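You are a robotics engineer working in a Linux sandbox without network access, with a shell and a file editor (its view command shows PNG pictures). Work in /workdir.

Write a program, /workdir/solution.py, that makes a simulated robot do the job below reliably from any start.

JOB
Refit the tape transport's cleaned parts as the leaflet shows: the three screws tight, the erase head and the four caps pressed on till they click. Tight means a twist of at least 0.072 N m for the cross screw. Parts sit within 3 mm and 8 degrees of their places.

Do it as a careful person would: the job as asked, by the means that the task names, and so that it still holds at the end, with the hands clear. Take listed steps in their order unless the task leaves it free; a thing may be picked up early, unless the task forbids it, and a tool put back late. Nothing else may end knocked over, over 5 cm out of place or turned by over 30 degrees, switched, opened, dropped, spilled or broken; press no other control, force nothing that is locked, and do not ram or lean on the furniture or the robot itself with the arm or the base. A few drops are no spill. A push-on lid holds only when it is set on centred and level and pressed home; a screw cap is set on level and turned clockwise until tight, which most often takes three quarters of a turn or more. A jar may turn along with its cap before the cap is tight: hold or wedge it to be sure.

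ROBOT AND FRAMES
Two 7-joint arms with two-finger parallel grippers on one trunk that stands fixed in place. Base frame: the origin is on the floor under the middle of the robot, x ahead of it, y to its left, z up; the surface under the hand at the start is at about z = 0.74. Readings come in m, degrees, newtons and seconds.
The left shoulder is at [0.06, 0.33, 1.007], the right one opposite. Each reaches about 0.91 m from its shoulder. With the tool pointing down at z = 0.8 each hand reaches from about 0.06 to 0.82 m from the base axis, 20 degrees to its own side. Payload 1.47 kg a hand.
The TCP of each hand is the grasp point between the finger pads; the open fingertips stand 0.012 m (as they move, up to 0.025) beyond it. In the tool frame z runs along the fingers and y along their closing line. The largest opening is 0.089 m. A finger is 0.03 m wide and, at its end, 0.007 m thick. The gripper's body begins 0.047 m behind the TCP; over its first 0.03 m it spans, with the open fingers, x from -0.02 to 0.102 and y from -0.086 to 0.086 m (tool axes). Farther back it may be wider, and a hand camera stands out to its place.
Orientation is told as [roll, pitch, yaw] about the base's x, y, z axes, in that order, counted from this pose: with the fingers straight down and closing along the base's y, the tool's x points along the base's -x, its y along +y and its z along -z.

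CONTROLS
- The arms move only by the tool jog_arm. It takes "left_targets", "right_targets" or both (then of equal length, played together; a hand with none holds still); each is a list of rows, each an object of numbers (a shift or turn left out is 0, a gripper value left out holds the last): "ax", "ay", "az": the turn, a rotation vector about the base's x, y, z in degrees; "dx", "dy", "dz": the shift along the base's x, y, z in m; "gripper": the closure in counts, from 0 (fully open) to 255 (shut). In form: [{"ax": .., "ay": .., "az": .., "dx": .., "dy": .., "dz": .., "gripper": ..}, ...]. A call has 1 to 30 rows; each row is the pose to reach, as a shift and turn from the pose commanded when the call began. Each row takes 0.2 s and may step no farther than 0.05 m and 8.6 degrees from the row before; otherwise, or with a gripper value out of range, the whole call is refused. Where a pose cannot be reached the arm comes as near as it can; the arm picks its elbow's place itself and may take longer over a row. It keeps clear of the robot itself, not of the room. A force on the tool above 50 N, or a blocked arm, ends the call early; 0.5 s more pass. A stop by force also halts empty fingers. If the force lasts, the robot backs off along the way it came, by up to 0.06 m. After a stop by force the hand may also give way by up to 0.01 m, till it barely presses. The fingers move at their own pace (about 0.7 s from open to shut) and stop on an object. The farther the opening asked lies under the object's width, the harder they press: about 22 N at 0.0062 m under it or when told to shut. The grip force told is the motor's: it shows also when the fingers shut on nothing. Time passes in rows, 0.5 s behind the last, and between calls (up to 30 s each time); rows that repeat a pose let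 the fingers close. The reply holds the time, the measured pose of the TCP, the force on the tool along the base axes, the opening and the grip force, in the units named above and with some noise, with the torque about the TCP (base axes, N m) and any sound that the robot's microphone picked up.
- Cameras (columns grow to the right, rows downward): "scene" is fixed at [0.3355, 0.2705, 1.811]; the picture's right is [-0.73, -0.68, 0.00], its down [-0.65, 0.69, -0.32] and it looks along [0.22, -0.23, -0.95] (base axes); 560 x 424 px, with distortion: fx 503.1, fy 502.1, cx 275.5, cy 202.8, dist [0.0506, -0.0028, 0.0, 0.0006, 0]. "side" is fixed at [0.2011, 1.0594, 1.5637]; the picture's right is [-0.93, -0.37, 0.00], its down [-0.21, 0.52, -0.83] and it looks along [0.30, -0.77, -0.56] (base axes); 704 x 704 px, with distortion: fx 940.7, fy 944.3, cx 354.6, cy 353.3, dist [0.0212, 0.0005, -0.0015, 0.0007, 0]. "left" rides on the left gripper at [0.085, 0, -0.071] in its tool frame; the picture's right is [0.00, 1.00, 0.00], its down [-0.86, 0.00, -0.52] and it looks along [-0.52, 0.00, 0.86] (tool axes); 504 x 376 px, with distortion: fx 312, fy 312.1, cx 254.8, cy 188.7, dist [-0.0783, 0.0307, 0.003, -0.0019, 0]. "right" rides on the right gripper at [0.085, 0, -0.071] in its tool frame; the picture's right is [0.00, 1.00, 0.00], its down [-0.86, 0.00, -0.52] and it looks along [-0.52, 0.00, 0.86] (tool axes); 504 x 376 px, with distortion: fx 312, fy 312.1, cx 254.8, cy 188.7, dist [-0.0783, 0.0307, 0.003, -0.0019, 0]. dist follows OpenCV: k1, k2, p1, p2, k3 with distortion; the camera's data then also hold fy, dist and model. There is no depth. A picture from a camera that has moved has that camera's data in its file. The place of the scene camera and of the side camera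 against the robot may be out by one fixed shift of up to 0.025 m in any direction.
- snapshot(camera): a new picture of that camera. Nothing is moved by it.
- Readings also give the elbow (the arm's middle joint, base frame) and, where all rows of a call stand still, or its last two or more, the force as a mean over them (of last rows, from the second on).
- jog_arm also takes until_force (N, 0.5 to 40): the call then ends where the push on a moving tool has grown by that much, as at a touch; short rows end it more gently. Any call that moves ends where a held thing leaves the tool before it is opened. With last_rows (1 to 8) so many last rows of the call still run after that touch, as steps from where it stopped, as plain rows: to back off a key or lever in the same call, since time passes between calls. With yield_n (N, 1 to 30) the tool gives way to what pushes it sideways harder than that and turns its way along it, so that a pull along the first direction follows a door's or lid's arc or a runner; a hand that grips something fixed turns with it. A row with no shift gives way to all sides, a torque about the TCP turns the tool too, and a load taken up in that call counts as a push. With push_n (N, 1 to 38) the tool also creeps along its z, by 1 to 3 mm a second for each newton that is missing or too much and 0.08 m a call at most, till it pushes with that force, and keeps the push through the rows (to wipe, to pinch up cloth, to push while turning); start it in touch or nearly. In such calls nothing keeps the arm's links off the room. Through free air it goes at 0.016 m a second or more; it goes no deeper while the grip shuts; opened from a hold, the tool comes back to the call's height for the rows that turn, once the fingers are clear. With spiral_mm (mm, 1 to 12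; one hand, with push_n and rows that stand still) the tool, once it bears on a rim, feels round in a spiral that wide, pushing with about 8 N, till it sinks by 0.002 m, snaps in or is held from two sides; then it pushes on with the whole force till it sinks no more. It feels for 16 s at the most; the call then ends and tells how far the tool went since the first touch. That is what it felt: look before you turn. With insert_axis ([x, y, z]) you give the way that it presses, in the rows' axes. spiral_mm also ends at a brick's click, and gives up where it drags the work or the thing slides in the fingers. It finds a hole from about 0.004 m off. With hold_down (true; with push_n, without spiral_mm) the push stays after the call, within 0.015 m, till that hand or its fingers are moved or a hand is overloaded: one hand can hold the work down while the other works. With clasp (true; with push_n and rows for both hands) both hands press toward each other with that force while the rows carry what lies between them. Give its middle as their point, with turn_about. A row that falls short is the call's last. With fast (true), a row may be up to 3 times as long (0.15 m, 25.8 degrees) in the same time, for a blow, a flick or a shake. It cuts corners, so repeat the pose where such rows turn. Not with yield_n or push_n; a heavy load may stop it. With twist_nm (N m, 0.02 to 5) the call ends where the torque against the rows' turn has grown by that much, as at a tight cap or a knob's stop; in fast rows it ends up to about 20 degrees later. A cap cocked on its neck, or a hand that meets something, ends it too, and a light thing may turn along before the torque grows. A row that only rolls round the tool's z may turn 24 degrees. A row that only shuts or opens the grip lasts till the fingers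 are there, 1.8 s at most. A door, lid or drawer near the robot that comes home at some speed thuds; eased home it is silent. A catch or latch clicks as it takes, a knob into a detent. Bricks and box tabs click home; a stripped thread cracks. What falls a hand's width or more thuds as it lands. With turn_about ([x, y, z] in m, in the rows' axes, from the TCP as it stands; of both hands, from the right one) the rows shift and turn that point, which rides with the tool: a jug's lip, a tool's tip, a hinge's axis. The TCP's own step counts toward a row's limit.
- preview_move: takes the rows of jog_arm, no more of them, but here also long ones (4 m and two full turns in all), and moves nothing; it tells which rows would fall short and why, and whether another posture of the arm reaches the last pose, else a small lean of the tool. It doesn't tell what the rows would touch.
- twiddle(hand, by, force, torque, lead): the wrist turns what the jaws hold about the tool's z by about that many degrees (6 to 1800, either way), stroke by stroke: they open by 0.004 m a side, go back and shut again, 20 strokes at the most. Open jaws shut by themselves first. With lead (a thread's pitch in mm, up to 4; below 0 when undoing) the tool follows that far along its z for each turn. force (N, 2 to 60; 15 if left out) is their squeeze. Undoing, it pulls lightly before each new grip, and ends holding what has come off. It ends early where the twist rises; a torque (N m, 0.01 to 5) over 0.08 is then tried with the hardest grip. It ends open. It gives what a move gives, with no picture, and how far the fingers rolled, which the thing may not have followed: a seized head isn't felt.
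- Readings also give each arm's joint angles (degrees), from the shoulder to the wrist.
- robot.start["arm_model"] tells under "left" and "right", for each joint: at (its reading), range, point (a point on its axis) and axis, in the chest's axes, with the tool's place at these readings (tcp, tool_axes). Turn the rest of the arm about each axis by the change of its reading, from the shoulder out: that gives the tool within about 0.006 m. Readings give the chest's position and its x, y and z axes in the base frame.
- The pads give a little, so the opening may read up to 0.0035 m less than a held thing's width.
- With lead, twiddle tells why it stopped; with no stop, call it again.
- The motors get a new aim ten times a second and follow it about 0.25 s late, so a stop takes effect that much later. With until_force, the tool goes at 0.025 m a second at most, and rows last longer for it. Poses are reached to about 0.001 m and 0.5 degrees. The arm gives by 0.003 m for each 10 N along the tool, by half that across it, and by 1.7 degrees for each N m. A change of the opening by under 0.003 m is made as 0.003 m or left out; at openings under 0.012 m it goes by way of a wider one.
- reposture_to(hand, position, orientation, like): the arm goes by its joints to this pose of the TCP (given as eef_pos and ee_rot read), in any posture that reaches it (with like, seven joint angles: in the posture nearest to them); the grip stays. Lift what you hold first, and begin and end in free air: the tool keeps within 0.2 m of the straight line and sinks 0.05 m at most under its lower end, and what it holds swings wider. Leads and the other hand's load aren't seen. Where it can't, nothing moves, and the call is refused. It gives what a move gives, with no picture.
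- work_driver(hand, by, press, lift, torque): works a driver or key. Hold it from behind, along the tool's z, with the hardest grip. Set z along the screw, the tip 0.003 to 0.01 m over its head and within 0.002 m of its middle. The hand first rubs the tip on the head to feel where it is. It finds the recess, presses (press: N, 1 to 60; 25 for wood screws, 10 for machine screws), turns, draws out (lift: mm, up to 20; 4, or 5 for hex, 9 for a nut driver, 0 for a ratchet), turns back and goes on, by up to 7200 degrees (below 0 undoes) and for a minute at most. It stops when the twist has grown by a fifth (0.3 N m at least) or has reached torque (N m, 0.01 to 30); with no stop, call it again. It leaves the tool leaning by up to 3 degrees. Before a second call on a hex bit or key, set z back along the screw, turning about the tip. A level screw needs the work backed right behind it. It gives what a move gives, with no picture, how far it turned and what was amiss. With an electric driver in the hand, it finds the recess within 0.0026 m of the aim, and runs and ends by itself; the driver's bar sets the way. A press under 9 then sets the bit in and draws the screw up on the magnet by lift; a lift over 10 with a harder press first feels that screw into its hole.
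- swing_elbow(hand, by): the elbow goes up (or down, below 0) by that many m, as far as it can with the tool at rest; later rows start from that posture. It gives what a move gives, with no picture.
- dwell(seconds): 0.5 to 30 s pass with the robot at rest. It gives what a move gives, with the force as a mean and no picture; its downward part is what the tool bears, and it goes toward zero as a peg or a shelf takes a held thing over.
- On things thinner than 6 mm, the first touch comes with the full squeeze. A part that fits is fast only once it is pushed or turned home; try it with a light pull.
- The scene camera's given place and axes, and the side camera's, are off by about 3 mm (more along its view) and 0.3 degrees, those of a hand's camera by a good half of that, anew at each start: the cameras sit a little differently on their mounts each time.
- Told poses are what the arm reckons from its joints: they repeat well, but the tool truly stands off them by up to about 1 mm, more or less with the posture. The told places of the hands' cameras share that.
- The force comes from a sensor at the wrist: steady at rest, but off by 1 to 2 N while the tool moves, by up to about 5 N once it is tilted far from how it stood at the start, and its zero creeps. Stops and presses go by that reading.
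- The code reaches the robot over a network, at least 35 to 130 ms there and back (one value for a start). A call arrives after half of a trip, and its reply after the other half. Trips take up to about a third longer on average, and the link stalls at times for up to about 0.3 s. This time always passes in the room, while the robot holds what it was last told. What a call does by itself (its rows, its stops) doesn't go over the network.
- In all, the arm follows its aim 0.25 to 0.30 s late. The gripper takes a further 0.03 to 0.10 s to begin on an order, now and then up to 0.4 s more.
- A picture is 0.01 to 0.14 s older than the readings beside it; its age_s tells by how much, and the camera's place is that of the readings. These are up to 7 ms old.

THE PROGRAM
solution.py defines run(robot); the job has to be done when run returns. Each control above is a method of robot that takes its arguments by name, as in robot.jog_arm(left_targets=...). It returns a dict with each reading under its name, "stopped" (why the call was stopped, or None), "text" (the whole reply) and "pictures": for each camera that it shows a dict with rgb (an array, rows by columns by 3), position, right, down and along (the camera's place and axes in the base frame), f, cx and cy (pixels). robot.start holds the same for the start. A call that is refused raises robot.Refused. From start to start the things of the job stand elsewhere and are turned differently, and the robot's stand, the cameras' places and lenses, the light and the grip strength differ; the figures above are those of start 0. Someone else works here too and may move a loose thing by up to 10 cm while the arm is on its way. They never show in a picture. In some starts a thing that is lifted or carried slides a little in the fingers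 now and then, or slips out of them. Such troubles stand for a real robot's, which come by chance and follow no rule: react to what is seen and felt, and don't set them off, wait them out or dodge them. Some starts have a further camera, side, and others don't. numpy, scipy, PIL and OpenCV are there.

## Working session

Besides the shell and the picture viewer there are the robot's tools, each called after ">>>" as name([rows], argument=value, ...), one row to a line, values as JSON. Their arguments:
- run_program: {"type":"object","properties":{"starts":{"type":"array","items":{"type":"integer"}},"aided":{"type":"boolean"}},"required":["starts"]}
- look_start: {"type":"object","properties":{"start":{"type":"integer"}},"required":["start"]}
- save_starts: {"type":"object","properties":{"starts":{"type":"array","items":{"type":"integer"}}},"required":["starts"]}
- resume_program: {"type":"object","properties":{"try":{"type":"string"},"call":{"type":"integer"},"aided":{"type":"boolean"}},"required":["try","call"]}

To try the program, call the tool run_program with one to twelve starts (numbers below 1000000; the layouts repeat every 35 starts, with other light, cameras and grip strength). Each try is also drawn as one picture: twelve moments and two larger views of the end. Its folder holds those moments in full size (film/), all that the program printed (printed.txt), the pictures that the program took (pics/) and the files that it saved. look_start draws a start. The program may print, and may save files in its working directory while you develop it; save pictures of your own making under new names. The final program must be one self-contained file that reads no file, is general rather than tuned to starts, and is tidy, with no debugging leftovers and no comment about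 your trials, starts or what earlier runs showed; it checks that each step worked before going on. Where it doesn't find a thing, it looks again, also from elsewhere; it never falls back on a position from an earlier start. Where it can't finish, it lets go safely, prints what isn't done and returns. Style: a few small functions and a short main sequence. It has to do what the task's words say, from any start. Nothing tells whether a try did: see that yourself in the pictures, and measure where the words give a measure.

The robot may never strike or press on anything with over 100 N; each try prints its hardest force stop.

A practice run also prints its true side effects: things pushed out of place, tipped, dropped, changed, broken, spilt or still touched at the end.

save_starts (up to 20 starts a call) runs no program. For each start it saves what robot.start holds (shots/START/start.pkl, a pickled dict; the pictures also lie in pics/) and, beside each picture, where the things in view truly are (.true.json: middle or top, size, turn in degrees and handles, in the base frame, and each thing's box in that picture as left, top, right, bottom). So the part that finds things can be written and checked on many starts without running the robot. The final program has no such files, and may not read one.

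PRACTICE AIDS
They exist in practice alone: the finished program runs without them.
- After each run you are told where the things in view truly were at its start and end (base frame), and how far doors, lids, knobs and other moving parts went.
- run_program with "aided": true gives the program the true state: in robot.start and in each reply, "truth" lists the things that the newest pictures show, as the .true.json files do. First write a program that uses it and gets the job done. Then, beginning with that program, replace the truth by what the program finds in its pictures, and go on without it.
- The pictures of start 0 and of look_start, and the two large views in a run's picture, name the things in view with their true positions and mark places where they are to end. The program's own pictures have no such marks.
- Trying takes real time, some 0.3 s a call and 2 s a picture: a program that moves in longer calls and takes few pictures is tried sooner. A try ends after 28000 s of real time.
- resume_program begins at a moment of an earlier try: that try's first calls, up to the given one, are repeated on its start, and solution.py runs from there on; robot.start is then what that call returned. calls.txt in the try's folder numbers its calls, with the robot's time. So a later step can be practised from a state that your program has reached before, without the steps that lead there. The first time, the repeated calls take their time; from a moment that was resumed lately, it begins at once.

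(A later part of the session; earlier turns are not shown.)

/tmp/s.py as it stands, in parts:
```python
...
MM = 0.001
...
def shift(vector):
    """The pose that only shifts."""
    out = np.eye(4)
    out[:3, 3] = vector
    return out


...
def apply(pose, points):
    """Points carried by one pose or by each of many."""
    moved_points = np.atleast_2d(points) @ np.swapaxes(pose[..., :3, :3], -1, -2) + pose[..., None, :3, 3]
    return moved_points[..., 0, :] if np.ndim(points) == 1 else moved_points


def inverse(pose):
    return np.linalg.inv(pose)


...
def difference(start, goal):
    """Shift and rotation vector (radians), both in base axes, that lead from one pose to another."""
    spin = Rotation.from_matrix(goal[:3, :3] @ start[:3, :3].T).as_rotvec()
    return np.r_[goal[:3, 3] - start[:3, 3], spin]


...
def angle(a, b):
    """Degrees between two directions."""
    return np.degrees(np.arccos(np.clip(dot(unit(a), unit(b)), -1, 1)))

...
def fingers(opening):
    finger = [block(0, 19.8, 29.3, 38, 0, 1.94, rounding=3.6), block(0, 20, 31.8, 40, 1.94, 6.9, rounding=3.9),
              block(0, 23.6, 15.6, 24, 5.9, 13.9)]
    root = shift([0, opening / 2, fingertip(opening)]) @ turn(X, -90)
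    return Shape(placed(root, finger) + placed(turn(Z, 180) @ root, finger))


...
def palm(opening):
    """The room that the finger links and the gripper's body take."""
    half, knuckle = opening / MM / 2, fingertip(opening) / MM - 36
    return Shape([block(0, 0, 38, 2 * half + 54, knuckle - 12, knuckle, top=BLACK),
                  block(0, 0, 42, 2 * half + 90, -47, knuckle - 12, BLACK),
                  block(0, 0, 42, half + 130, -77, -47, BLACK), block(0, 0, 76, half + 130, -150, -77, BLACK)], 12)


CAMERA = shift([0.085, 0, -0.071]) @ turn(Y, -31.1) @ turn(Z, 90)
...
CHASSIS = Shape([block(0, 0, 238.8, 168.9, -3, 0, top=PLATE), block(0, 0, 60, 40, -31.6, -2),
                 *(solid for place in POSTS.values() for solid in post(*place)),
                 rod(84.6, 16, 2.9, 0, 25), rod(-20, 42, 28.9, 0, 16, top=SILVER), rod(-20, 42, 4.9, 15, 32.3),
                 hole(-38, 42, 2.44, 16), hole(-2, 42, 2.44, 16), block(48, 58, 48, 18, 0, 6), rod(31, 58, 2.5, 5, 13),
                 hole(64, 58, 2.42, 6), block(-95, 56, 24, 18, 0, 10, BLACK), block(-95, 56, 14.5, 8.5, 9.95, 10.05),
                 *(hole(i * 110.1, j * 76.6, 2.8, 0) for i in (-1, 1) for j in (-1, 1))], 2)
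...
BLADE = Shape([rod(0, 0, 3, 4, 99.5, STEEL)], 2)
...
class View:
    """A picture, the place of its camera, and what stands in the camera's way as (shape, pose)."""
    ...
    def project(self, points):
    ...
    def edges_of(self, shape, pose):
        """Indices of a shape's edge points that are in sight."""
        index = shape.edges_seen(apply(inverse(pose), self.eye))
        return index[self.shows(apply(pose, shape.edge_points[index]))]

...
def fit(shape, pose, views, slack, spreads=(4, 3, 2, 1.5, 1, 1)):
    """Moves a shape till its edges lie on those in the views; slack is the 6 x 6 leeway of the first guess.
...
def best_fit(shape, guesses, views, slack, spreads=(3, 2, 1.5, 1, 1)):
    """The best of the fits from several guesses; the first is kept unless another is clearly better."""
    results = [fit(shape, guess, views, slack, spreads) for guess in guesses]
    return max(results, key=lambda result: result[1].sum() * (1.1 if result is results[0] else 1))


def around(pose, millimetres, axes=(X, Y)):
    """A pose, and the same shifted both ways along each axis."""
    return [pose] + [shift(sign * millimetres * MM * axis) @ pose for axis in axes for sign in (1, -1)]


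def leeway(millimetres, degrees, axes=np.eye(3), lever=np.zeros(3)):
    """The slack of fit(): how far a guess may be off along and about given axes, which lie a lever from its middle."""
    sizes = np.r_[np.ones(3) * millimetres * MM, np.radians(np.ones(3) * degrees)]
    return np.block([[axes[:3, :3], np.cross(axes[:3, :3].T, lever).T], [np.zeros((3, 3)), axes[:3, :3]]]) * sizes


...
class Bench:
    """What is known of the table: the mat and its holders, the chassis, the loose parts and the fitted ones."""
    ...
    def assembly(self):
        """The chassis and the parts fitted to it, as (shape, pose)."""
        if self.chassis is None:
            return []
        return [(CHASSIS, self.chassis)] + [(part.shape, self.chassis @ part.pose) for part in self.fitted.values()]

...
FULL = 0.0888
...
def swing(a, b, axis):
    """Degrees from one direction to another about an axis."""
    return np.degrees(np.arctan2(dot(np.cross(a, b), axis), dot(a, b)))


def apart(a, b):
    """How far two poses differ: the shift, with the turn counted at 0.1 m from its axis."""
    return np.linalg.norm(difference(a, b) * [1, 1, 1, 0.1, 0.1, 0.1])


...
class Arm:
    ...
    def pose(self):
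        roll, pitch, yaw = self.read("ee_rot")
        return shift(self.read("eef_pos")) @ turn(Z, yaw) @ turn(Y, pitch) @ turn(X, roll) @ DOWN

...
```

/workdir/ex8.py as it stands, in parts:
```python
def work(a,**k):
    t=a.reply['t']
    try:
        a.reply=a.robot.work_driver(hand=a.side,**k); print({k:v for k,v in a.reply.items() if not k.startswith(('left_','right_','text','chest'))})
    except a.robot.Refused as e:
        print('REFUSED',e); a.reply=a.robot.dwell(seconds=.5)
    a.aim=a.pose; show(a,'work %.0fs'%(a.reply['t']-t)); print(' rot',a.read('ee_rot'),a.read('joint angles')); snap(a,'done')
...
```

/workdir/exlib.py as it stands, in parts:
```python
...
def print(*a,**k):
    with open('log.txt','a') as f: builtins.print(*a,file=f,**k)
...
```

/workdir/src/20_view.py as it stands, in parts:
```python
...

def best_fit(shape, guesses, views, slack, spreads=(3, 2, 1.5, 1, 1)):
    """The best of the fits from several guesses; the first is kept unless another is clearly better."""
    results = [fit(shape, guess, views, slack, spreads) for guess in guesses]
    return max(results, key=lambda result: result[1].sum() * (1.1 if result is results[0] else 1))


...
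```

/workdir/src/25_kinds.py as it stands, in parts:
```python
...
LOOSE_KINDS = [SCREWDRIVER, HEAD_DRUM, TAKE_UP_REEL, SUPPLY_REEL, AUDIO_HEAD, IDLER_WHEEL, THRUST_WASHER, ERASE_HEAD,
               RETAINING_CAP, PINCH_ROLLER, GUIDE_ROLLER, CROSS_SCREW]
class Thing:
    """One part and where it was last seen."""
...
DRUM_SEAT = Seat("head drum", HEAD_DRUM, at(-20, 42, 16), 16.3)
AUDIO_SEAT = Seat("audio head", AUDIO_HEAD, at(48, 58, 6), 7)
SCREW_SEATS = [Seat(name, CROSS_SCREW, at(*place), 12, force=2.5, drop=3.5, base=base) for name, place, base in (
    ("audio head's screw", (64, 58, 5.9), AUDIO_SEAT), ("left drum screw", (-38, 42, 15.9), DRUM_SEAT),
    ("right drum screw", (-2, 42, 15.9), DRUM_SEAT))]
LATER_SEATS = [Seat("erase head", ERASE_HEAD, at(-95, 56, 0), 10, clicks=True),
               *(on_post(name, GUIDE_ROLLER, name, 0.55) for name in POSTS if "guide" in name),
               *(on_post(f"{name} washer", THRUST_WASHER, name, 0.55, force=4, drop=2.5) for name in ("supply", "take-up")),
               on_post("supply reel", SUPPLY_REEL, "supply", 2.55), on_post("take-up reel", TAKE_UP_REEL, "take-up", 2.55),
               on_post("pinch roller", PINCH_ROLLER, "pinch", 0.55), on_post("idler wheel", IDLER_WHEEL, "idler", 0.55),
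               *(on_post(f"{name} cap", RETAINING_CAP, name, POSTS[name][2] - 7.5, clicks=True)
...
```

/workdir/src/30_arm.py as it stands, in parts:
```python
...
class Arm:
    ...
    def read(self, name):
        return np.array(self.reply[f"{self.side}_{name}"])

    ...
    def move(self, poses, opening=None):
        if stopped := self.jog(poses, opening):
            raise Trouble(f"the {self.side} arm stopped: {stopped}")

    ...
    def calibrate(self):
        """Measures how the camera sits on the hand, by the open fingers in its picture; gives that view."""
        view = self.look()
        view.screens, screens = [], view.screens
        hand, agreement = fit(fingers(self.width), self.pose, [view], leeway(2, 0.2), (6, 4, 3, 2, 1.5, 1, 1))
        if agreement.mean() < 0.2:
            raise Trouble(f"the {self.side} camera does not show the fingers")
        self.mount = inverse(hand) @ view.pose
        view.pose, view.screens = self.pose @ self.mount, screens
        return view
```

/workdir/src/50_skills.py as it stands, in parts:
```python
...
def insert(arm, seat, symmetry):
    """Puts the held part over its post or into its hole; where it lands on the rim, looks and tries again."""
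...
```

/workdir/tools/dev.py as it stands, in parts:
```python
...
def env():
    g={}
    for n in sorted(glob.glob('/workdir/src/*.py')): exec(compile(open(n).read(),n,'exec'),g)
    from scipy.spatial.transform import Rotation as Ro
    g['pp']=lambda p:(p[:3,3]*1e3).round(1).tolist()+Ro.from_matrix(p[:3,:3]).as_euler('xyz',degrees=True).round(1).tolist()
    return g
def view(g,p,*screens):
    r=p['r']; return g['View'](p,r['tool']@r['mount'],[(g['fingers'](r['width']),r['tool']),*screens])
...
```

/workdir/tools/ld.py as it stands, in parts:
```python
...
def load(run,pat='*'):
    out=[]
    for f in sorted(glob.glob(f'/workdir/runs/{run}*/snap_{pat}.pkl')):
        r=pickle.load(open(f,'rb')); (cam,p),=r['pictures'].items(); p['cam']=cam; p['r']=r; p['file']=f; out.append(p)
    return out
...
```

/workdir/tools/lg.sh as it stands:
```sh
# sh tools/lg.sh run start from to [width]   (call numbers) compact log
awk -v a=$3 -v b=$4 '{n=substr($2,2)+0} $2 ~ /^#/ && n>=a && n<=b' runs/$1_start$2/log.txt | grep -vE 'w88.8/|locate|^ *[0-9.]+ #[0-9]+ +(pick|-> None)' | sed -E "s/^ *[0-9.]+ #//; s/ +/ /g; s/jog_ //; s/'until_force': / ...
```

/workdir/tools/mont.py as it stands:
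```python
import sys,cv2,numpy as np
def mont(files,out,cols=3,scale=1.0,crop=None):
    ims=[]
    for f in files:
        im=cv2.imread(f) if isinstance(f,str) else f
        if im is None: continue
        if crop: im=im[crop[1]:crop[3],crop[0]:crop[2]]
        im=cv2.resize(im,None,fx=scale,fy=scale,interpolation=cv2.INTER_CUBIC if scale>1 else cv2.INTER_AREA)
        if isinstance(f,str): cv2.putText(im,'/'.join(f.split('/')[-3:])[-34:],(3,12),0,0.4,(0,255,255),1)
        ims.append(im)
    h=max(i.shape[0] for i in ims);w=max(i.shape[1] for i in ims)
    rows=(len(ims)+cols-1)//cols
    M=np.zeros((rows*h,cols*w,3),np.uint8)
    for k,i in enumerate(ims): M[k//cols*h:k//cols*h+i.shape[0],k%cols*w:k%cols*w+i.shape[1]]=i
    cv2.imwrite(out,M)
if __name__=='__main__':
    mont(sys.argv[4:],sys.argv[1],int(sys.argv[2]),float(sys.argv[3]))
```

```bash
cd /workdir; grep -h mounts runs/026_start*/log.txt | cut -c14-150; cat > tools/snaps.py <<'E'
import sys,glob,pickle
sys.path.insert(0,'/workdir/tools')
from dev import *
M=env(); globals().update({k:v for k,v in M.items() if k[0]!='_' and k not in('np','cv2','side','run')})
def snap(run,s,n): return pickle.load(open(glob.glob(f'/workdir/runs/{run:03d}_start{s}/snap_{n:03d}_*.pkl')[0],'rb'))
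def nsnaps(run,s): return len(glob.glob(f'/workdir/runs/{run:03d}_start{s}/snap_*.pkl'))
def view_of(d,mount=None):
    return View(d['pictures'][d['side']],d['tool']@(d['mount'] if mount is None else mount),[(fingers(d['width']),d['tool']),(palm(FULL),d['tool'])])
def told(d):
    p=d['pictures'][d['side']]; P=shift(p['position']); P[:3,:3]=np.array([p['right'],p['down'],p['along']]).T; return P
def dd(a,b):
    d=difference(a,b); return np.r_[d[:3]*1e3,np.degrees(d[3:])].round(2)
KINDS={k.name:k for k in LOOSE_KINDS}; SEATS={s.name:s for s in [DRUM_SEAT,AUDIO_SEAT,*SCREW_SEATS,*LATER_SEATS]}
def bench_of(d):
    b=d['bench']; B=Bench(b['mat']); B.chassis=b['chassis']; B.loose=[Thing(KINDS[n],p) for n,p in b['loose']]; B.fitted={SEATS[n]:Thing(SEATS[n].kind,p) for n,p in b['fitted']}; return B
def fits(run,s):
    out=[]; f=open(f'/workdir/runs/{run:03d}_start{s}/fits.pkl','rb')
    while True:
        try: out.append(pickle.load(f))
        except EOFError: return out
E
cat > /tmp/t.py <<'E'
import sys; sys.path.insert(0,'tools')
from snaps import *
s=int(sys.argv[1]); last=None
F=[f for f in fits(26,s) if f[0]=='CHASSIS']; ref=F[0][3]
for name,vs,g,p in F:
  for n in vs:
    d=snap(26,s,n)
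    if last is not None and apart(last,d['tool'])<.01: continue
    last=d['tool']; v=view_of(d); B=bench_of(d); v.screens+=B.assembly()[1:]
    q,a=fit(CHASSIS,p,[v],leeway(5,2),(3,2,1.5,1,1,.8,.8,.8,.8))
    print(n,d['side'][0],'yaw %4.0f tilt %2.0f'%(swing(X,d['tool'][:3,0]*[1,1,0],Z),angle(d['tool'][:3,2],-Z)),dd(ref,q),'%.2f'%a.mean(),len(a),'told',dd(CAMERA,inverse(d['tool'])@told(d))[:3],np.round(d[d['side']+'_joint angles']).astype(int).tolist())
E
python /tmp/t.py 12
```

```text
 mounts [[2.3, -1.9, 0.5, -0.1, 0.1, 0.1], [-0.8, -0.4, 0.1, -0.0, 0.1, 0.1]] mat [623.6, -59.5, 747.9, -0.0, 0.0, 0.1]
 mounts [[-1.8, -0.2, 0.6, -0.1, 0.0, -0.0], [-0.9, -1.4, 4.3, -0.0, 0.0, 0.0]] mat [673.6, -108.7, 747.9, -0.0, 0.0, -0.0]
 mounts [[0.9, -1.6, -1.3, 0.0, 0.0, -0.0], [-1.1, 0.8, -0.4, 0.0, 0.0, -0.1]] mat [624.5, -9.1, 747.9, -0.0, -0.0, -0.0]
 mounts [[-1.0, 0.9, 1.2, 0.2, 0.1, -0.2], [-2.0, 0.0, 1.0, 0.0, 0.1, -0.1]] mat [623.0, -108.7, 747.9, -0.0, 0.0, 0.0]
 mounts [[-1.3, 0.4, -0.5, -0.0, -0.0, 0.0], [-0.5, -0.3, 2.4, -0.1, 0.0, 0.1]] mat [624.3, -10.3, 747.9, -0.0, 0.0, -0.1]
 mounts [[-0.1, 1.6, 2.1, -0.0, 0.1, -0.0], [0.9, 0.6, -1.5, -0.1, 0.0, -0.0]] mat [623.5, -58.9, 747.9, 0.0, -0.0, 0.2]
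 mounts [[-1.4, -1.1, 2.2, 0.1, -0.0, -0.0], [-1.8, 0.2, -0.4, -0.1, 0.0, -0.0]] mat [624.2, 40.7, 747.9, -0.0, -0.0, -0.0]
 mounts [[-0.3, -0.5, -0.0, 0.0, 0.0, 0.0], [-0.0, 1.2, 1.8, -0.1, 0.0, 0.1]] mat [624.4, -158.5, 747.9, -0.0, 0.0, 0.1]
 mounts [[1.9, -0.7, -0.1, 0.0, 0.0, -0.0], [0.3, -0.1, -0.7, -0.0, 0.1, 0.0]] mat [623.3, -158.8, 747.9, -0.0, 0.0, 0.0]
 mounts [[-0.5, 0.3, -0.9, -0.1, 0.0, 0.0], [-1.9, -0.0, 1.7, -0.0, 0.1, 0.0]] mat [623.9, -109.1, 747.9, 0.0, -0.0, -0.0]
16 l yaw  -45 tilt  0 [ 0.01 -0.   -0.08 -0.1  -0.13 -0.01] 0.43 1214 told [-0.08 -1.07  0.6 ] [17, 31, 24, 99, -15, 53, 1]
17 l yaw  -40 tilt  0 [ 0.22 -0.14  0.   -0.12 -0.47  0.04] 0.51 810 told [-0.13 -1.23  0.3 ] [20, 28, 24, 102, -13, 54, 10]
18 l yaw  -40 tilt  0 [ 0.07  0.2  -0.22 -0.19 -0.06  0.07] 0.49 1216 told [ 0.34 -0.83  0.2 ] [14, 28, 22, 101, -13, 54, 1]
21 r yaw   -0 tilt  0 [ 1.62  0.26  2.52 -0.12 -0.06 -0.01] 0.44 782 told [-0.35  0.01  0.3 ] [29, 30, 13, 99, -8, 52, 46]
22 r yaw   -0 tilt 20 [ 0.98  0.07  2.77 -0.09 -0.15 -0.  ] 0.54 986 told [-0.05 -0.01  0.07] [37, 14, 4, 124, -30, 29, 67]
23 r yaw   -0 tilt 20 [ 1.1   0.09  3.   -0.12 -0.34 -0.04] 0.55 708 told [-0.3   0.09 -0.12] [43, 24, 6, 110, -30, 36, 72]
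26 r yaw  104 tilt 23 [-1.8   1.07  1.78 -0.15  0.02 -0.1 ] 0.40 1290 told [ 0.06 -0.59 -0.06] [43, 45, 10, 73, -26, 78, -44]
34 r yaw  140 tilt 20 [-1.28 -1.36  2.88  0.06 -0.42  0.07] 0.59 556 told [ 0.35 -0.53  0.12] [13, 49, 31, 73, -4, 68, -103]
35 r yaw  140 tilt 20 [-1.53 -1.46  3.04 -0.15 -0.32  0.01] 0.59 704 told [ 0.22 -0.18  0.18] [3, 34, 34, 98, 1, 58, -107]
40 r yaw  -75 tilt 15 [ 2.13 -2.48  1.79 -0.05 -0.05 -0.04] 0.47 1154 told [0.17 0.66 0.19] [19, 19, 7, 113, 17, 46, 89]
65 r yaw  -90 tilt 22 [ 1.52 -2.93  1.3  -0.11 -0.08 -0.08] 0.49 989 told [ 0.27  0.35 -0.09] [13, 17, 12, 120, 28, 37, 94]
88 r yaw  -75 tilt 22 [ 1.9  -2.89  1.6  -0.04 -0.02 -0.03] 0.46 1182 told [0.04 0.15 0.22] [-10, 24, 36, 114, 12, 43, 90]
127 r yaw   89 tilt 22 [-1.03  0.88  1.41 -0.07 -0.05  0.02] 0.39 749 told [-0.15 -0.59 -0.03] [12, 52, 50, 76, -49, 91, -24]
```

```bash
cd /workdir; cat > /tmp/t.py <<'E'
import sys; sys.path.insert(0,'tools')
from snaps import *
ims=[]
for s,n in ((12,1),(1,1)):
    d=snap(26,s,n); v=View(d['pictures'][d['side']],d['tool']@CAMERA); sh=fingers(d['width'])
    hand,a=fit(sh,d['tool'],[v],leeway(2,.2),(6,4,3,2,1.5,1,1)); print(s,d['width'],a.mean(),len(a))
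    for dz in (-4,-2,0,2,4):
        h,a=fit(sh,shift(dz*MM*v.pose[:3,2])@hand,[v],leeway(2,.2),(2,1.5,1,1,1,1)); print(dz,dd(CAMERA,inverse(h)@v.pose),a.mean().round(3))
    im=cv2.resize(d['pictures'][d['side']]['rgb'],None,fx=5,fy=5,interpolation=cv2.INTER_CUBIC); im=np.uint8(255*(im/255)**.6)
    px=v.project(apply(hand,sh.edge_points[v.edges_of(sh,hand)]))
    for u in px: cv2.circle(im,tuple(np.int32(u*5+2)),1,(255,0,0),-1)
    lo=px.min(0)*5-30; hi=px.max(0)*5+30; print(px.min(0),px.max(0))
    y0,y1=int(lo[1]),int(lo[1])+480
    ims.append(np.hstack([im[y0:y1,int(lo[0]):int(lo[0])+520],im[y0:y1,int(hi[0])-520:int(hi[0])]]))
cv2.imwrite('v/a.png',np.vstack(ims)[...,::-1])
E
python /tmp/t.py
```

```text
12 0.0888 0.283898950622307 408
-4 [-3.02  2.1   2.05  0.05  0.07 -0.04] 0.466
-2 [-3.02  2.03  1.59  0.07  0.09 -0.09] 0.452
0 [-1.41  0.88 -0.22  0.09  0.06 -0.12] 0.292
2 [-0.69  0.46 -0.99  0.05  0.05 -0.06] 0.271
4 [ 1.15 -0.03 -3.83  0.14  0.03 -0.18] 0.225
[ 34.0925 237.2832] [467.499  371.9661]
1 0.0888 0.4440197321247353 344
-4 [-0.97 -1.4   4.37 -0.06  0.07  0.01] 0.45
-2 [-0.97 -1.4   4.35 -0.06  0.07  0.01] 0.449
0 [-0.98 -1.4   4.31 -0.05  0.07  0.01] 0.448
2 [-0.98 -1.4   4.27 -0.05  0.07  0.01] 0.447
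4 [-0.95 -1.38  1.08 -0.03  0.09  0.01] 0.31
[ 31.8518 246.6868] [485.5216 371.912 ]
```

View /workdir/v/a.png

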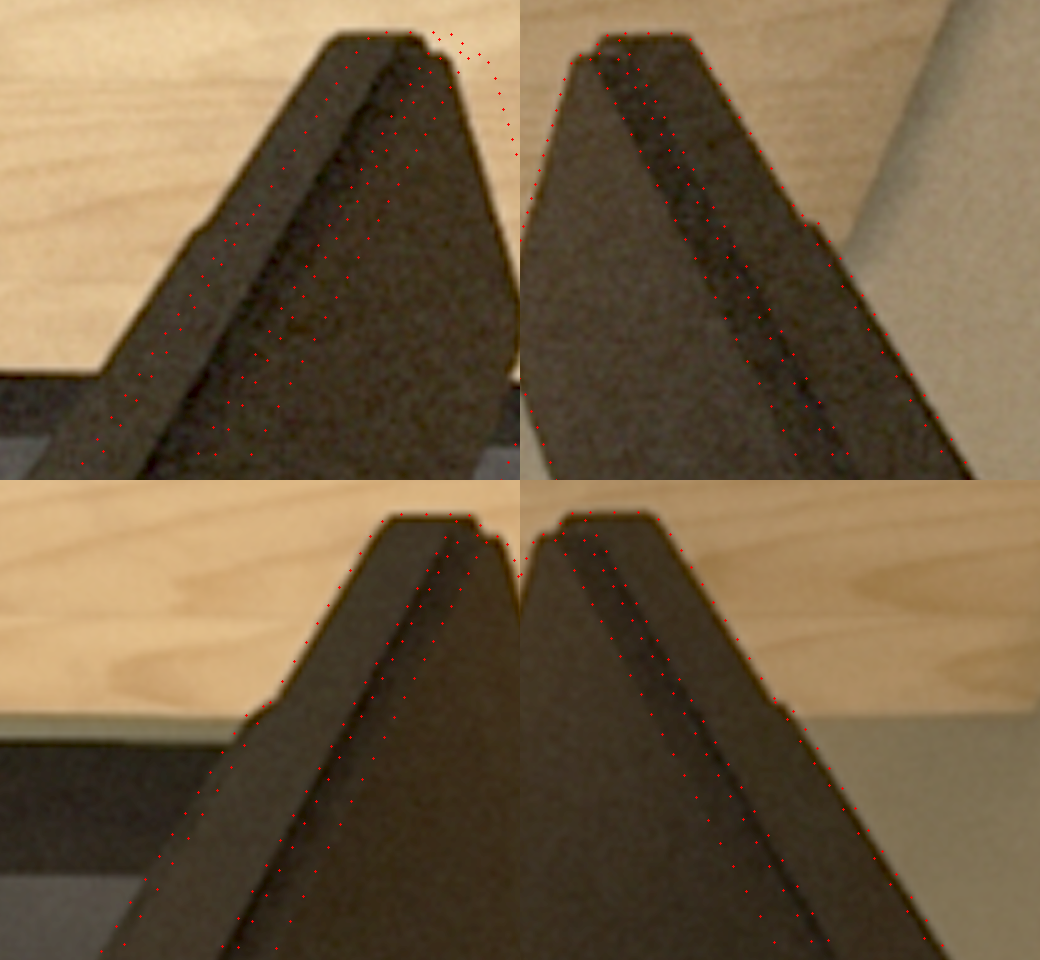

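```bash
cd /workdir; cat > /tmp/t.py <<'E'
import sys,time; sys.path.insert(0,'tools')
from snaps import *
def calib(d):
    v=View(d['pictures'][d['side']],d['tool']@CAMERA); sh=fingers(d['width'])
    G=[shift(v.pose[:3,:3]@step*MM)@d['tool'] for step in itertools.product((0,-2.5,2.5),(0,-2.5,2.5),(0,-3,3))]
    R=[fit(sh,g,[v],leeway(3,.2),(4,3,2,1.5,1,1)) for g in G]
    h,a=max(R,key=lambda r:r[1].sum()); n=sum(apart(r[0],h)<.0005 for r in R)
    h,a=fit(sh,h,[v],leeway(3,.2),(1.5,1,1,1))
    return inverse(h)@v.pose,a.mean(),n
out={}
for s in (0,1,3,4,5,6,7,9,12,13):
    mounts={}
    for n in (0,1):
        d=snap(26,s,n); t=time.time(); m,a,k=calib(d); mounts[d['side']]=m
        old=snap(26,s,nsnaps(26,s)-1); 
        print(s,d['side'],dd(CAMERA,m),'%.2f'%a,k,'%.1fs'%(time.time()-t))
    out[s]=mounts
    F=[f for f in fits(26,s) if f[0]=='CHASSIS']; last=None; P=[]; S=[]
    for name,vs,g,p in F:
      for n in vs[:1]:
        d=snap(26,s,n)
        if last is not None and apart(last,d['tool'])<.01: continue
        last=d['tool']; v=view_of(d,mounts[d['side']]); B=bench_of(d); v.screens+=B.assembly()[1:]
        q,a=best_fit(CHASSIS,around(p,2),[v],leeway(5,2),(3,2,1.5,1,1,.8,.8,.8,.8))
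        if a.mean()>.35 and len(a)>500: P.append(np.r_[q[:3,3]*1e3,np.degrees(q[2,:2])]); S.append(d['side'][0])
    P=np.array(P); S=np.array(S)
    for a in 'lr':
        if (S==a).any(): print('    ',a,(S==a).sum(),'mean',P[S==a].mean(0).round(2),'sd',P[S==a].std(0).round(2))
pickle.dump(out,open('/tmp/mounts.pkl','wb'))
E
python /tmp/t.py
```

```text
0 left [ 2.23 -1.95  0.47 -0.11  0.09  0.07] 0.50 9 0.2s
0 right [-0.8  -0.39  0.   -0.05  0.1   0.1 ] 0.44 16 0.2s
     l 4 mean [616.68 -59.02 779.63   0.06   0.03] sd [0.37 0.21 0.47 0.09 0.09]
     r 4 mean [616.8  -58.69 779.36   0.1   -0.04] sd [0.11 0.19 0.07 0.1  0.09]
1 left [-1.86 -0.26  0.56 -0.1   0.04 -0.07] 0.48 10 0.2s
1 right [-0.99 -1.41  4.29 -0.05  0.08  0.  ] 0.45 9 0.2s
     r 9 mean [ 720.95 -118.5   779.88   -0.02   -0.03] sd [0.29 0.61 0.24 0.14 0.12]
3 left [-1.3   0.33 -0.45 -0.06 -0.01  0.01] 0.47 12 0.2s
3 right [-0.54 -0.23  2.29 -0.09  0.1   0.15] 0.41 13 0.2s
     l 5 mean [635.57   7.34 779.4    0.11  -0.06] sd [0.09 0.25 0.14 0.06 0.13]
     r 4 mean [638.41   5.74 779.46   0.01  -0.05] sd [3.58 0.88 0.15 0.02 0.06]
4 left [-0.18  1.52  2.06 -0.06  0.15 -0.06] 0.47 9 0.2s
4 right [ 0.83  0.47 -1.53 -0.1   0.08 -0.05] 0.43 15 0.2s
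     l 4 mean [629.8  -62.34 779.66   0.06  -0.05] sd [0.22 0.25 0.14 0.15 0.1 ]
     r 8 mean [634.31 -61.98 779.71  -0.     0.02] sd [10.86  0.88  0.1   0.1   0.12]
5 left [-1.41 -1.05  2.29  0.09 -0.01  0.  ] 0.54 9 0.2s
5 right [-1.88  0.12 -0.51 -0.13  0.1  -0.04] 0.41 14 0.2s
     l 5 mean [630.97 -25.56 779.45  -0.08  -0.12] sd [0.07 0.29 0.41 0.13 0.07]
     r 6 mean [631.01 -25.92 779.75   0.06  -0.06] sd [0.27 0.18 0.13 0.13 0.14]
6 left [-0.29 -0.5  -0.08  0.03  0.06  0.02] 0.43 14 0.2s
6 right [-0.04  1.24  1.88 -0.1   0.06  0.09] 0.48 9 0.2s
     l 4 mean [ 555.92 -129.88  779.48    0.05   -0.04] sd [0.11 0.1  0.14 0.07 0.1 ]
     r 11 mean [ 556.1  -129.96  779.56    0.02   -0.03] sd [0.15 0.16 0.16 0.1  0.11]
7 left [ 1.85 -0.76 -0.2   0.03  0.09 -0.06] 0.47 9 0.2s
7 right [ 0.24 -0.09 -0.79 -0.04  0.12  0.03] 0.47 9 0.2s
     r 9 mean [ 663.09 -159.65  779.63   -0.01   -0.1 ] sd [0.18 0.15 0.28 0.13 0.14]
9 left [-0.5   0.31 -0.91 -0.1   0.06  0.03] 0.46 10 0.2s
9 right [-1.99 -0.03  1.71 -0.06  0.09  0.02] 0.41 13 0.2s
     l 4 mean [ 662.91 -109.62  778.9     0.11   -0.04] sd [0.07 0.23 0.39 0.13 0.1 ]
     r 6 mean [ 663.51 -110.01  779.83    0.05    0.05] sd [0.18 0.29 0.1  0.11 0.07]
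12 left [ 0.88 -1.67 -1.32  0.01  0.02 -0.04] 0.46 12 0.2s
12 right [-3.04  2.02  1.66  0.03  0.11 -0.08] 0.46 6 0.2s
     l 2 mean [564.06  -0.09 779.37  -0.06  -0.31] sd [0.1  0.06 0.04 0.01 0.17]
     r 8 mean [564.05  -0.94 779.69  -0.01  -0.09] sd [0.14 0.21 0.2  0.1  0.16]
13 left [-1.03  0.86  1.14  0.22  0.11 -0.25] 0.45 7 0.2s
13 right [-2.06 -0.01  0.98  0.06  0.11 -0.13] 0.40 7 0.2s
     l 2 mean [ 583.36 -156.12  780.19   -0.14   -0.13] sd [0.07 0.07 0.14 0.   0.06]
     r 12 mean [ 582.35 -156.97  779.7     0.03   -0.04] sd [0.45 0.49 0.4  0.09 0.13]
```

```bash
cd /workdir; python - <<'E'
p='src/30_arm.py'; s=open(p).read()
s=s.replace("""        hand, agreement = fit(fingers(self.width), self.pose, [view], leeway(2, 0.2), (6, 4, 3, 2, 1.5, 1, 1))
        if agreement.mean() < 0.2:""","""        steps = itertools.product((0, -2.5, 2.5), (0, -2.5, 2.5), (0, -3, 3, -6, 6))
        guesses = [shift(view.pose[:3, :3] @ step * MM) @ self.pose for step in steps]
        hand, agreement = best_fit(fingers(self.width), guesses, [view], leeway(3, 0.2), (4, 3, 2, 1.5, 1, 1, 1), 1)
        if agreement.mean() < 0.25:""")
open(p,'w').write(s)
p='src/20_view.py'; s=open(p).read()
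s=s.replace("spreads=(3, 2, 1.5, 1, 1)):\n    \"\"\"The best of the fits from several guesses; the first is kept unless another is clearly better.","spreads=(3, 2, 1.5, 1, 1), favour=1.1):\n    \"\"\"The best of the fits from several guesses, with some favour for the first.").replace("(1.1 if result is results[0] else 1)","(favour if result is results[0] else 1)")
open(p,'w').write(s)
E
sh tools/lg.sh 026 1 72 304 | grep -v 'fit CHASSIS' | awk 'NR<=8 || (NR>30 && NR<=62)' | cut -c1-170
```

```text
72 . L 9 {uf7.0} [682.2,-146.6,833.4] F[0,-0.1,-0.6] w57.5/20.7 
73 . L 8 {uf7.0} [682.5,-147,822.5] F[-0.1,-0.1,2.7] w57.5/20.6 
74 . L 2 {} [682.4,-146.7,819.8] F[-0.2,-0.1,0] w62.1/0.1 
75 sight_seat . head drum
83 fit head drum v[17,18] moved [0.2,-0.4,-0.2,0.1,-0.1,-0.2] agree 0.59 n637
83 -> ([680.7,-142.3,795.7,-0.2,0,95.5],-0.1732,0.4551) 
83 refit . audio head
83 inspect . audio head [825.4,-524.7,761.7]
140 . R 3 {} [658.6,-107.8,838.9] F[-6.5,8.6,-2.5] w16.1/21.5 
141 . R 3 {} [658.7,-108.3,839.6] F[-7.6,10.4,-0.8] w16.1/20.9 
142 fit audio head v[26] moved [-0.1,-0.9,-0.3,-2.9,-0.3,0.2] agree 0.29 n191
143 . R 4 {} [662.5,-113.3,852.3] F[-4.2,7.5,1] w16.1/20.8 
144 . R 3 {} [662.9,-112.7,846.7] F[-4.6,7.8,4.9] w16.1/20.9 
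145 . R 3 {} [663,-112.7,846.5] F[-4.2,7.9,4.6] w16.1/20.7 
146 . R 3 {} [661.3,-112,840.8] F[-3.7,6.7,5.1] w16.1/20.9 
147 fit audio head v[27] moved [-0.1,-1.6,-3.2,-3.9,0.1,-0.3] agree 0.37 n193
149 . R 3 {} [662,-114.5,842.3] F[-3.2,6.6,5.3] w16.1/21.3 
150 . R 3 {} [662,-114.5,842.1] F[-3.3,6.6,4.9] w16.1/20.7 
152 fit audio head v[28] moved [-0.1,-0.1,0,-0.4,0.2,-0.2] agree 0.37 n197
153 . R 3 {} [660.8,-113.5,831] F[-3.7,6.7,1] w16.1/20.9 
154 . R 3 {} [660,-114.1,830.9] F[-4.2,6.6,0.4] w16.1/20.6 
155 . R 3 {} [661.3,-113.6,830.8] F[-4.3,6.9,0.5] w16.1/20.6 
156 . R 3 {} [661.7,-113.4,830.8] F[-4.5,6.7,0.5] w16.1/20.6 
157 . R 3 {} [661.8,-113.3,830.6] F[-4.2,6.9,0.3] w16.1/20.8 
158 . R 3 {} [661.9,-113.3,830.6] F[-4.5,6.9,0.4] w16.1/20.7 
159 . R 3 {} [662.3,-113.2,830.6] F[-4.5,7.7,1.3] w16.1/21.0 
160 . R 9 {uf7.0} [662.5,-113.1,830.5] F[0,-0.7,0] w16.1/21.4 FORCE
162 fit audio head v[29] moved [0,0.1,0.8,0,-0.3,0.1] agree 0.23 n184
168 . R 9 {uf7.0} [663.1,-112.8,830.6] F[-0.1,-1.7,1] w16.1/20.8 FORCE
169 !! Trouble the audio head does not go in 
169 recover .
170 lay_down R [490,0,740,0,0,-60]
174 . R 10 {uf4} [474.7,31.9,781.3] F[-1.5,0.5,0.7] w16.1/21.0 FORCE
175 . R 2 {} [474.8,31.9,781.3] F[-1.5,0.4,0.5] w21.2/0.0 
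176 survey .
214 stock v 30 chassis [721.3,-118.9,779.8,0,0,95.8] missing [] cpu 25
214 inspect . audio head [483.7,16.7,755.6]
220 -> <audio head [483.1,16.1,740.1,0,0,-60.9] [0.57,2.78,1]> 
220 plan . <audio head [483.1,16.1,740.1,0,0,-60.9] [0.57,2.78,1]> (audio head) 0.5
220 -> (R,[480.5,20.8,783,180,7.5,119.1],<audio head [0.3,0,43.2,180,-7.5,180] []>,0.0155,0.0245,audio head) 
```

```bash
cd /workdir; for s in 9 6 13; do echo == $s; grep -E 'insert |!!' runs/026_start$s/log.txt | cut -c9-90; done; sh tools/lg.sh 026 9 130 208 | grep -v 'fit CHASSIS'| head -24
```

```text
== 9
#62    insert L head drum [0.0, 0.0, 0.0, 0.0, 0.0, 180.0]
#108   insert R audio head [0.0, 0.0, 0.0, 0.0, 0.0, 0.0]
#154   insert R audio head's screw [0.0, 0.0, 0.0, 0.0, 0.0, 180.0]
#208    !! Trouble the audio head's screw does not go in 
#266   insert R audio head's screw [0.0, 0.0, 0.0, 0.0, 0.0, 180.0]
#313   insert R left drum screw [0.0, 0.0, 0.0, 0.0, 0.0, 30.0]
#366    !! Trouble the left drum screw does not go in 
#449   insert L left drum screw [0.0, 0.0, 0.0, 0.0, 0.0, 0.0]
#516   insert R right drum screw [0.0, 0.0, 0.0, 0.0, 0.0, 180.0]
#547   insert R erase head [0.0, 0.0, 0.0, 0.0, 0.0, 0.0]
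#571    !! TimeUp  Traceback (most recent call last):
== 6
#62    insert L head drum [0.0, 0.0, 0.0, 0.0, 0.0, 180.0]
#84    insert R head drum [0.0, 0.0, 0.0, 0.0, 0.0, 0.0]
#110   insert R audio head [0.0, 0.0, 0.0, 0.0, 0.0, 0.0]
#156   insert L audio head's screw [0.0, 0.0, 0.0, 0.0, 0.0, 150.0]
#178    !! Trouble the fingers did not find the screw 
#237   insert R audio head's screw [0.0, 0.0, 0.0, 0.0, 0.0, -165.0]
#293    !! Trouble the audio head's screw does not go in 
#338   !! Trouble the audio head's screw does not go in 
#370   insert R left drum screw [0.0, 0.0, 0.0, 0.0, 0.0, 0.0]
#404   insert R right drum screw [0.0, 0.0, 0.0, 0.0, 0.0, -135.0]
#424    !! Trouble no hand can get at the erase head 
#471    !! Trouble no hand can get at the erase head 
#518    !! Trouble no hand can get at the erase head 
#557   !! Trouble no hand can get at the erase head 
#571   insert R left guide [-0.0, 0.0, 22.0, 180.0, 0.0, 180.0]
#574    !! TimeUp  Traceback (most recent call last):
== 13
#108   insert L head drum [0.0, 0.0, 0.0, 0.0, 0.0, 180.0]
#140   insert R audio head [0.0, 0.0, 0.0, 0.0, 0.0, 0.0]
#183   insert R audio head's screw [0.0, 0.0, 0.0, 0.0, 0.0, 150.0]
#227   insert R left drum screw [0.0, 0.0, 0.0, 0.0, 0.0, 0.0]
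#247   insert R left drum screw [0.0, 0.0, 0.0, 0.0, 0.0, 15.0]
#272    !! Trouble the fingers met something beside the screw 
#343   insert R right drum screw [0.0, 0.0, 0.0, 0.0, 0.0, 165.0]
#398    !! Trouble the right drum screw does not go in 
#473   insert R right drum screw [0.0, 0.0, 0.0, 0.0, 0.0, 165.0]
#501   insert R erase head [0.0, 0.0, 0.0, 0.0, 0.0, 180.0]
#559    !! TimeUp  Traceback (most recent call last):
131 -> <screw [670.6,-509.9,750,0,-82.5,66.7] [0.31,1.91,1]> 
131 plan . <screw [670.6,-509.9,750,0,-82.5,66.7] [0.31,1.91,1]> (audio head's screw) 0
131 -> (R,[663.7,-526,775.1,180,0,66.7],<screw [17.5,0,25.1,180,-82.5,180] []>,0.0084,0.0174,[514.8,-8.3,750,0,82.5,120]) 
134 . R 10 {uf5} [664,-526.2,779] F[-0.8,-0.2,0.3] w17.6/0.1 
135 . R 6 {uf3} [663.9,-526.2,775] F[-0.4,-0.3,0.2] w17.6/0.0 
136 . R 2 {} [664,-526.3,774] F[-0.7,-0.3,0.1] w8.8/27.7 
137 lay_down R [514.8,-8.3,750,0,82.5,120]
140 . R 10 {uf4} [506.2,7.1,773.4] F[-1.5,-0.9,2.8] w8.8/28.3 
141 . R 2 {} [505.9,7,773.6] F[-1.7,-1,3.6] w14.0/1.6 
142 inspect . screw [510,0,751.2]
148 -> <screw [515.1,-8.8,750,0,-82.5,-58.2] [0.28,1.24,1]> 
148 plan . <screw [515.1,-8.8,750,0,-82.5,-58.2] [0.28,1.24,1]> (audio head's screw) 0
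148 -> (R,[499.5,16.4,773.1,180,-60,-58.2],<screw [-5.2,0,37.2,180,-22.5,180] []>,0.0084,0.0174,audio head's screw) 
151 . R 10 {uf5} [499.4,16.4,777] F[-0.7,2,-0.2] w17.6/0.1 
152 . R 6 {uf3} [499.5,16.3,773.8] F[-1.2,1.4,2.2] w17.6/0.2 
153 . R 2 {} [499,16.5,773.7] F[-2.3,1.5,2.7] w9.2/28.1 
154 insert R audio head's screw [0,0,0,0,0,180]
157 fit screw v[30] moved [0,-0.6,-0.6,-1.8,-0.1,0.1] agree 0.45 n122
162 . R 9 {uf2.5} [722.3,-193.8,830] F[-0.5,-0.6,0.4] w9.2/27.8 FORCE
164 fit screw v[31] moved [0,-0.2,0,-0.9,-0.1,0.1] agree 0.49 n122
167 . R 9 {uf2.5} [722,-193.9,829.8] F[-0.5,-0.7,0.6] w9.2/28.0 FORCE
169 fit screw v[32] moved [0,-0.1,0,-0.4,-0.1,0.1] agree 0.50 n122
171 . R 9 {uf2.5} [722.1,-194.2,829.5] F[-0.4,-0.4,0.2] w9.2/27.7 FORCE
173 fit screw v[33] moved [0.1,-0.1,-0.1,-0.5,-0.1,0] agree 0.50 n122
```

```bash
cd /workdir; cat > tools/ov.py <<'E'
"""python tools/ov.py run/start:n,n,n ... crops around the held part (or C=name of fit), with logged fits"""
import sys,os; sys.path.insert(0,'/workdir/tools')
from snaps import *
S=int(os.environ.get('S',330)); H=int(os.environ.get('H',45)); COLS=int(os.environ.get('C',4)); ims=[]
SH={k.name:k.shape for k in LOOSE_KINDS}; SH.update(CHASSIS=CHASSIS,BLADE=BLADE)
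for a in sys.argv[1:]:
    rs,ns=a.split(':'); run,s=map(int,rs.split('/')); F=fits(run,s)
    for n in map(int,ns.split(',')):
        d=snap(run,s,n); v=view_of(d); mine=[f for f in F if n in f[1]]; main=[f for f in mine if f[0]!='CHASSIS']
        c=v.project(apply(main[-1][3],SH[main[-1][0]].middle*(main[-1][0]!='BLADE'))[None])[0] if main else np.array([252,188.])
        k=S/(2*H); A=np.array([[k,0,S/2-k*c[0]],[0,k,S/2-k*c[1]]]); im=cv2.warpAffine(d['pictures'][d['side']]['rgb'],A,(S,S),flags=cv2.INTER_CUBIC); im=np.uint8(255*(im/255)**.75)
        if not os.environ.get('N'):
          for name,vs,g,p in mine:
            sh=SH[name]; px=v.project(apply(p,sh.edge_points[v.edges_of(sh,p)]))
            for u in px@A[:,:2].T+A[:,2]: cv2.circle(im,tuple(np.int32(np.rint(u))),0 if k<3 else 1,(0,255,255) if name=='CHASSIS' else (255,0,0),-1)
          for name,p in d['bench']['fitted']:
            sh=SEATS[name].kind.shape; p=d['bench']['chassis']@p; px=v.project(apply(p,sh.edge_points[v.edges_of(sh,p)]))
            for u in px@A[:,:2].T+A[:,2]: cv2.circle(im,tuple(np.int32(np.rint(u))),0 if k<3 else 1,(0,255,0),-1)
        cv2.putText(im,f'{s}:{n}',(3,14),0,.5,(255,255,0),1); ims.append(im)
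while len(ims)%COLS: ims.append(ims[0]*0)
cv2.imwrite('/workdir/v/a.png',np.vstack([np.hstack(ims[i:i+COLS]) for i in range(0,len(ims),COLS)])[...,::-1])
E
for s in 9 6 13 1; do echo $s; grep -E 'fit screw' runs/026_start$s/log.txt | sed -E 's/.*fit screw v(\[[0-9, ]*\]).*/\1/' | tr '\n' ' '; echo; done
```

```text
9
[30] [31] [32] [33] [34] [35] [36] [37] [38] [53] [54, 55] [60] [61] [62] [63] [64] [65] [66] [67] [68] [87] [88, 89] [104] [105, 106] 
6
[31] [32, 33] [50] [51] [52] [53] [54] [55] [56] [57] [58] [75] [76, 77] [82] [83, 84] 
13
[42] [43, 44] [49] [50, 51] [52] [53, 54] [73] [74] [75] [76] [77] [78] [79] [80] [81] [98] [99, 100] 
1
[49] [50] [51] [52] [53] [54] [55] [56] [57] [72] [73] [74] [75] [76] [77] [78] [79] [80] [97] [98, 99] 
```

```bash
cd /workdir; H=55 python tools/ov.py 26/9:30,34,60,64 26/6:50,54 26/13:73,77 26/1:49,53,72,24
```

```text
(no output)
```

View /workdir/v/a.png

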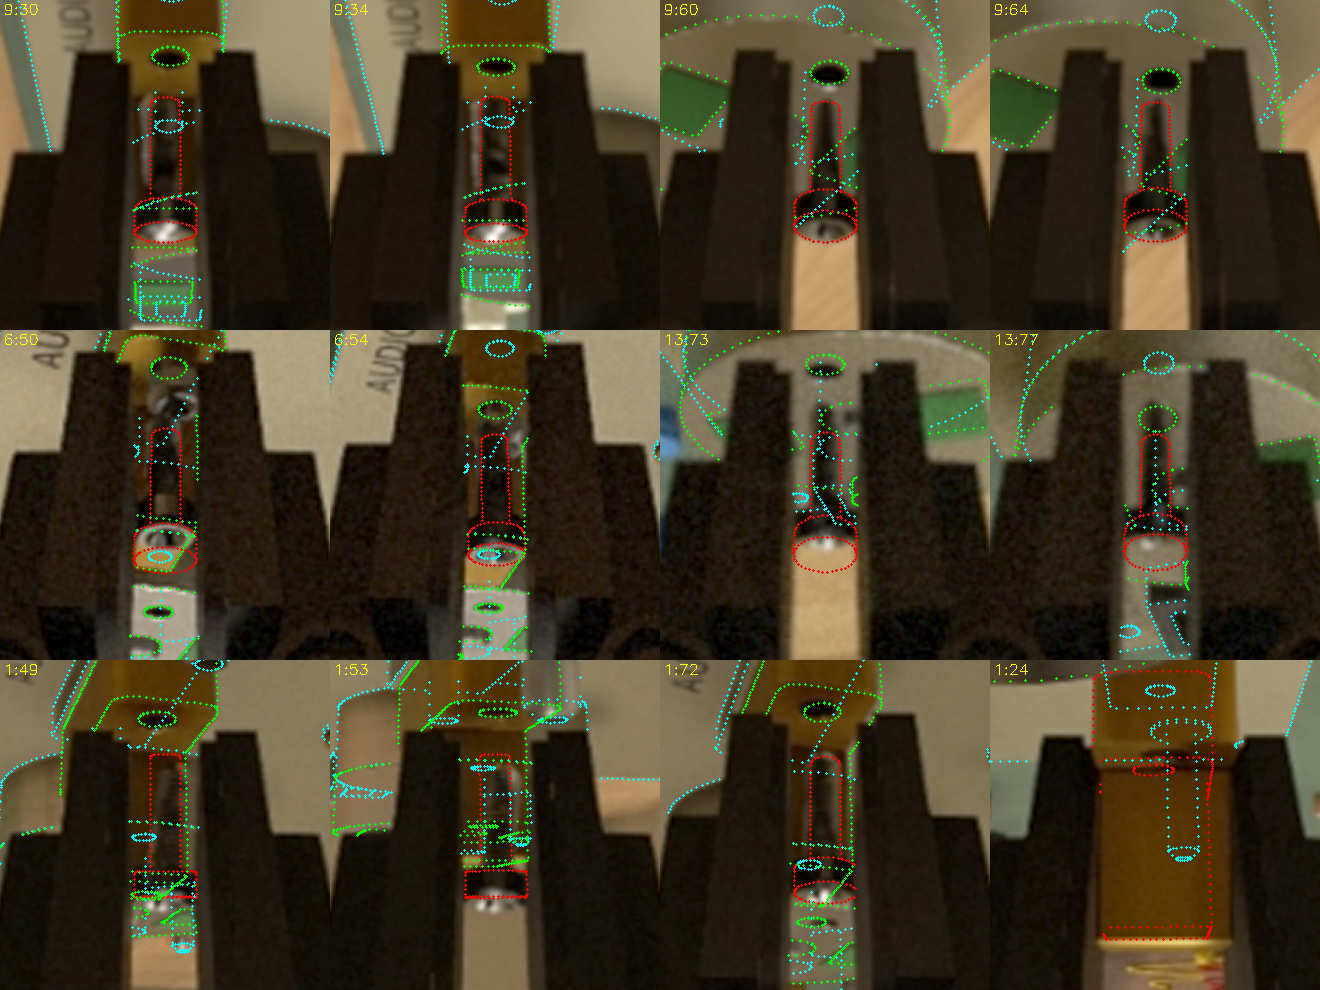

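```bash
cd /workdir; sh tools/lg.sh 026 1 84 139 | cut -c1-200; H=150 S=440 C=3 python tools/ov.py 26/1:21,22,23,25,26,29
```

```text
89 -> <audio head [821,-524.6,746,-7.5,13.1,-30.2] [0.5,1.12,0]> 
89 plan . <audio head [821,-524.6,746,-7.5,13.1,-30.2] [0.5,1.12,0]> (audio head) 0
89 -> (R,[820.7,-519,783.5,-172,24.1,154.8],<audio head [12.8,0,35.6,180,-37.5,180] []>,0.0155,0.0245,audio head) 
92 . R 10 {uf5} [820.6,-519.2,787.7] F[-1.1,0.2,0.2] w24.8/0.1 
93 . R 6 {uf3} [820.9,-519,783.1] F[-0.9,0.3,0.3] w24.8/0.1 
94 . R 2 {} [820.9,-518.9,783.2] F[-0.9,0.4,0.5] w16.1/20.6 
95 insert R audio head [0,0,0,0,0,0]
99 fit audio head v[21] moved [0.2,-0.6,-0.3,-2,0.2,-0.2] agree 0.58 n216
99 fit CHASSIS v[21] moved [0.3,0.7,0.4,0,0,0] agree 0.43 n565
105 . R 9 {uf7.0} [658.6,-86.9,833] F[0.2,-1.2,0.9] w16.1/21.3 FORCE
107 fit audio head v[22] moved [0.2,4,3.5,8.8,0.2,0.6] agree 0.32 n228
107 fit CHASSIS v[22] moved [-0.2,0.1,0,0,0,-0.1] agree 0.38 n504
110 fit audio head v[23] moved [0.3,-0.2,1.3,-2,-0.3,0.4] agree 0.35 n195
110 fit CHASSIS v[23] moved [0.4,-0.3,-0.4,0,0,0] agree 0.41 n586
113 . R 9 {uf7.0} [660.4,-101.1,833.7] F[0,-1.1,1.5] w16.1/21.5 FORCE
115 fit audio head v[24] moved [0.4,-0.9,-0.5,-2.7,-0.3,0.3] agree 0.30 n197
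115 fit CHASSIS v[24] moved [-0.4,0.2,0.3,0,0,0.1] agree 0.40 n564
123 . R 9 {uf7.0} [659,-106.7,833.2] F[-0.2,-0.7,0.8] w16.1/20.6 FORCE
128 fit audio head v[25] moved [0.1,0.1,0.1,0.3,0.2,0] agree 0.29 n187
128 fit CHASSIS v[25] moved [0.3,-0.5,-0.1,0,0,-0.1] agree 0.40 n624
133 . R 3 {} [657.9,-107.5,837.2] F[-4.8,6.7,1] w16.1/21.2 
134 . R 3 {} [658.1,-107.4,837] F[-4.9,6.7,1.1] w16.1/20.4 
135 . R 3 {} [657.9,-107.6,837.1] F[-6.4,7.8,1.6] w16.1/21.2 
136 . R 9 {uf7.0} [658.2,-107.6,833.3] F[-7.5,7.1,6.1] w16.1/21.4 
137 . R 4 {uf7.0} [658.7,-107.5,833.1] F[-9.9,6.4,11.8] w16.1/20.5 
138 . R 3 {} [657,-108.8,837.4] F[-5.7,6.7,-2.6] w16.1/21.4 
139 . R 3 {} [657.3,-108.7,837.9] F[-5.7,7,-2.3] w16.1/20.9 
```

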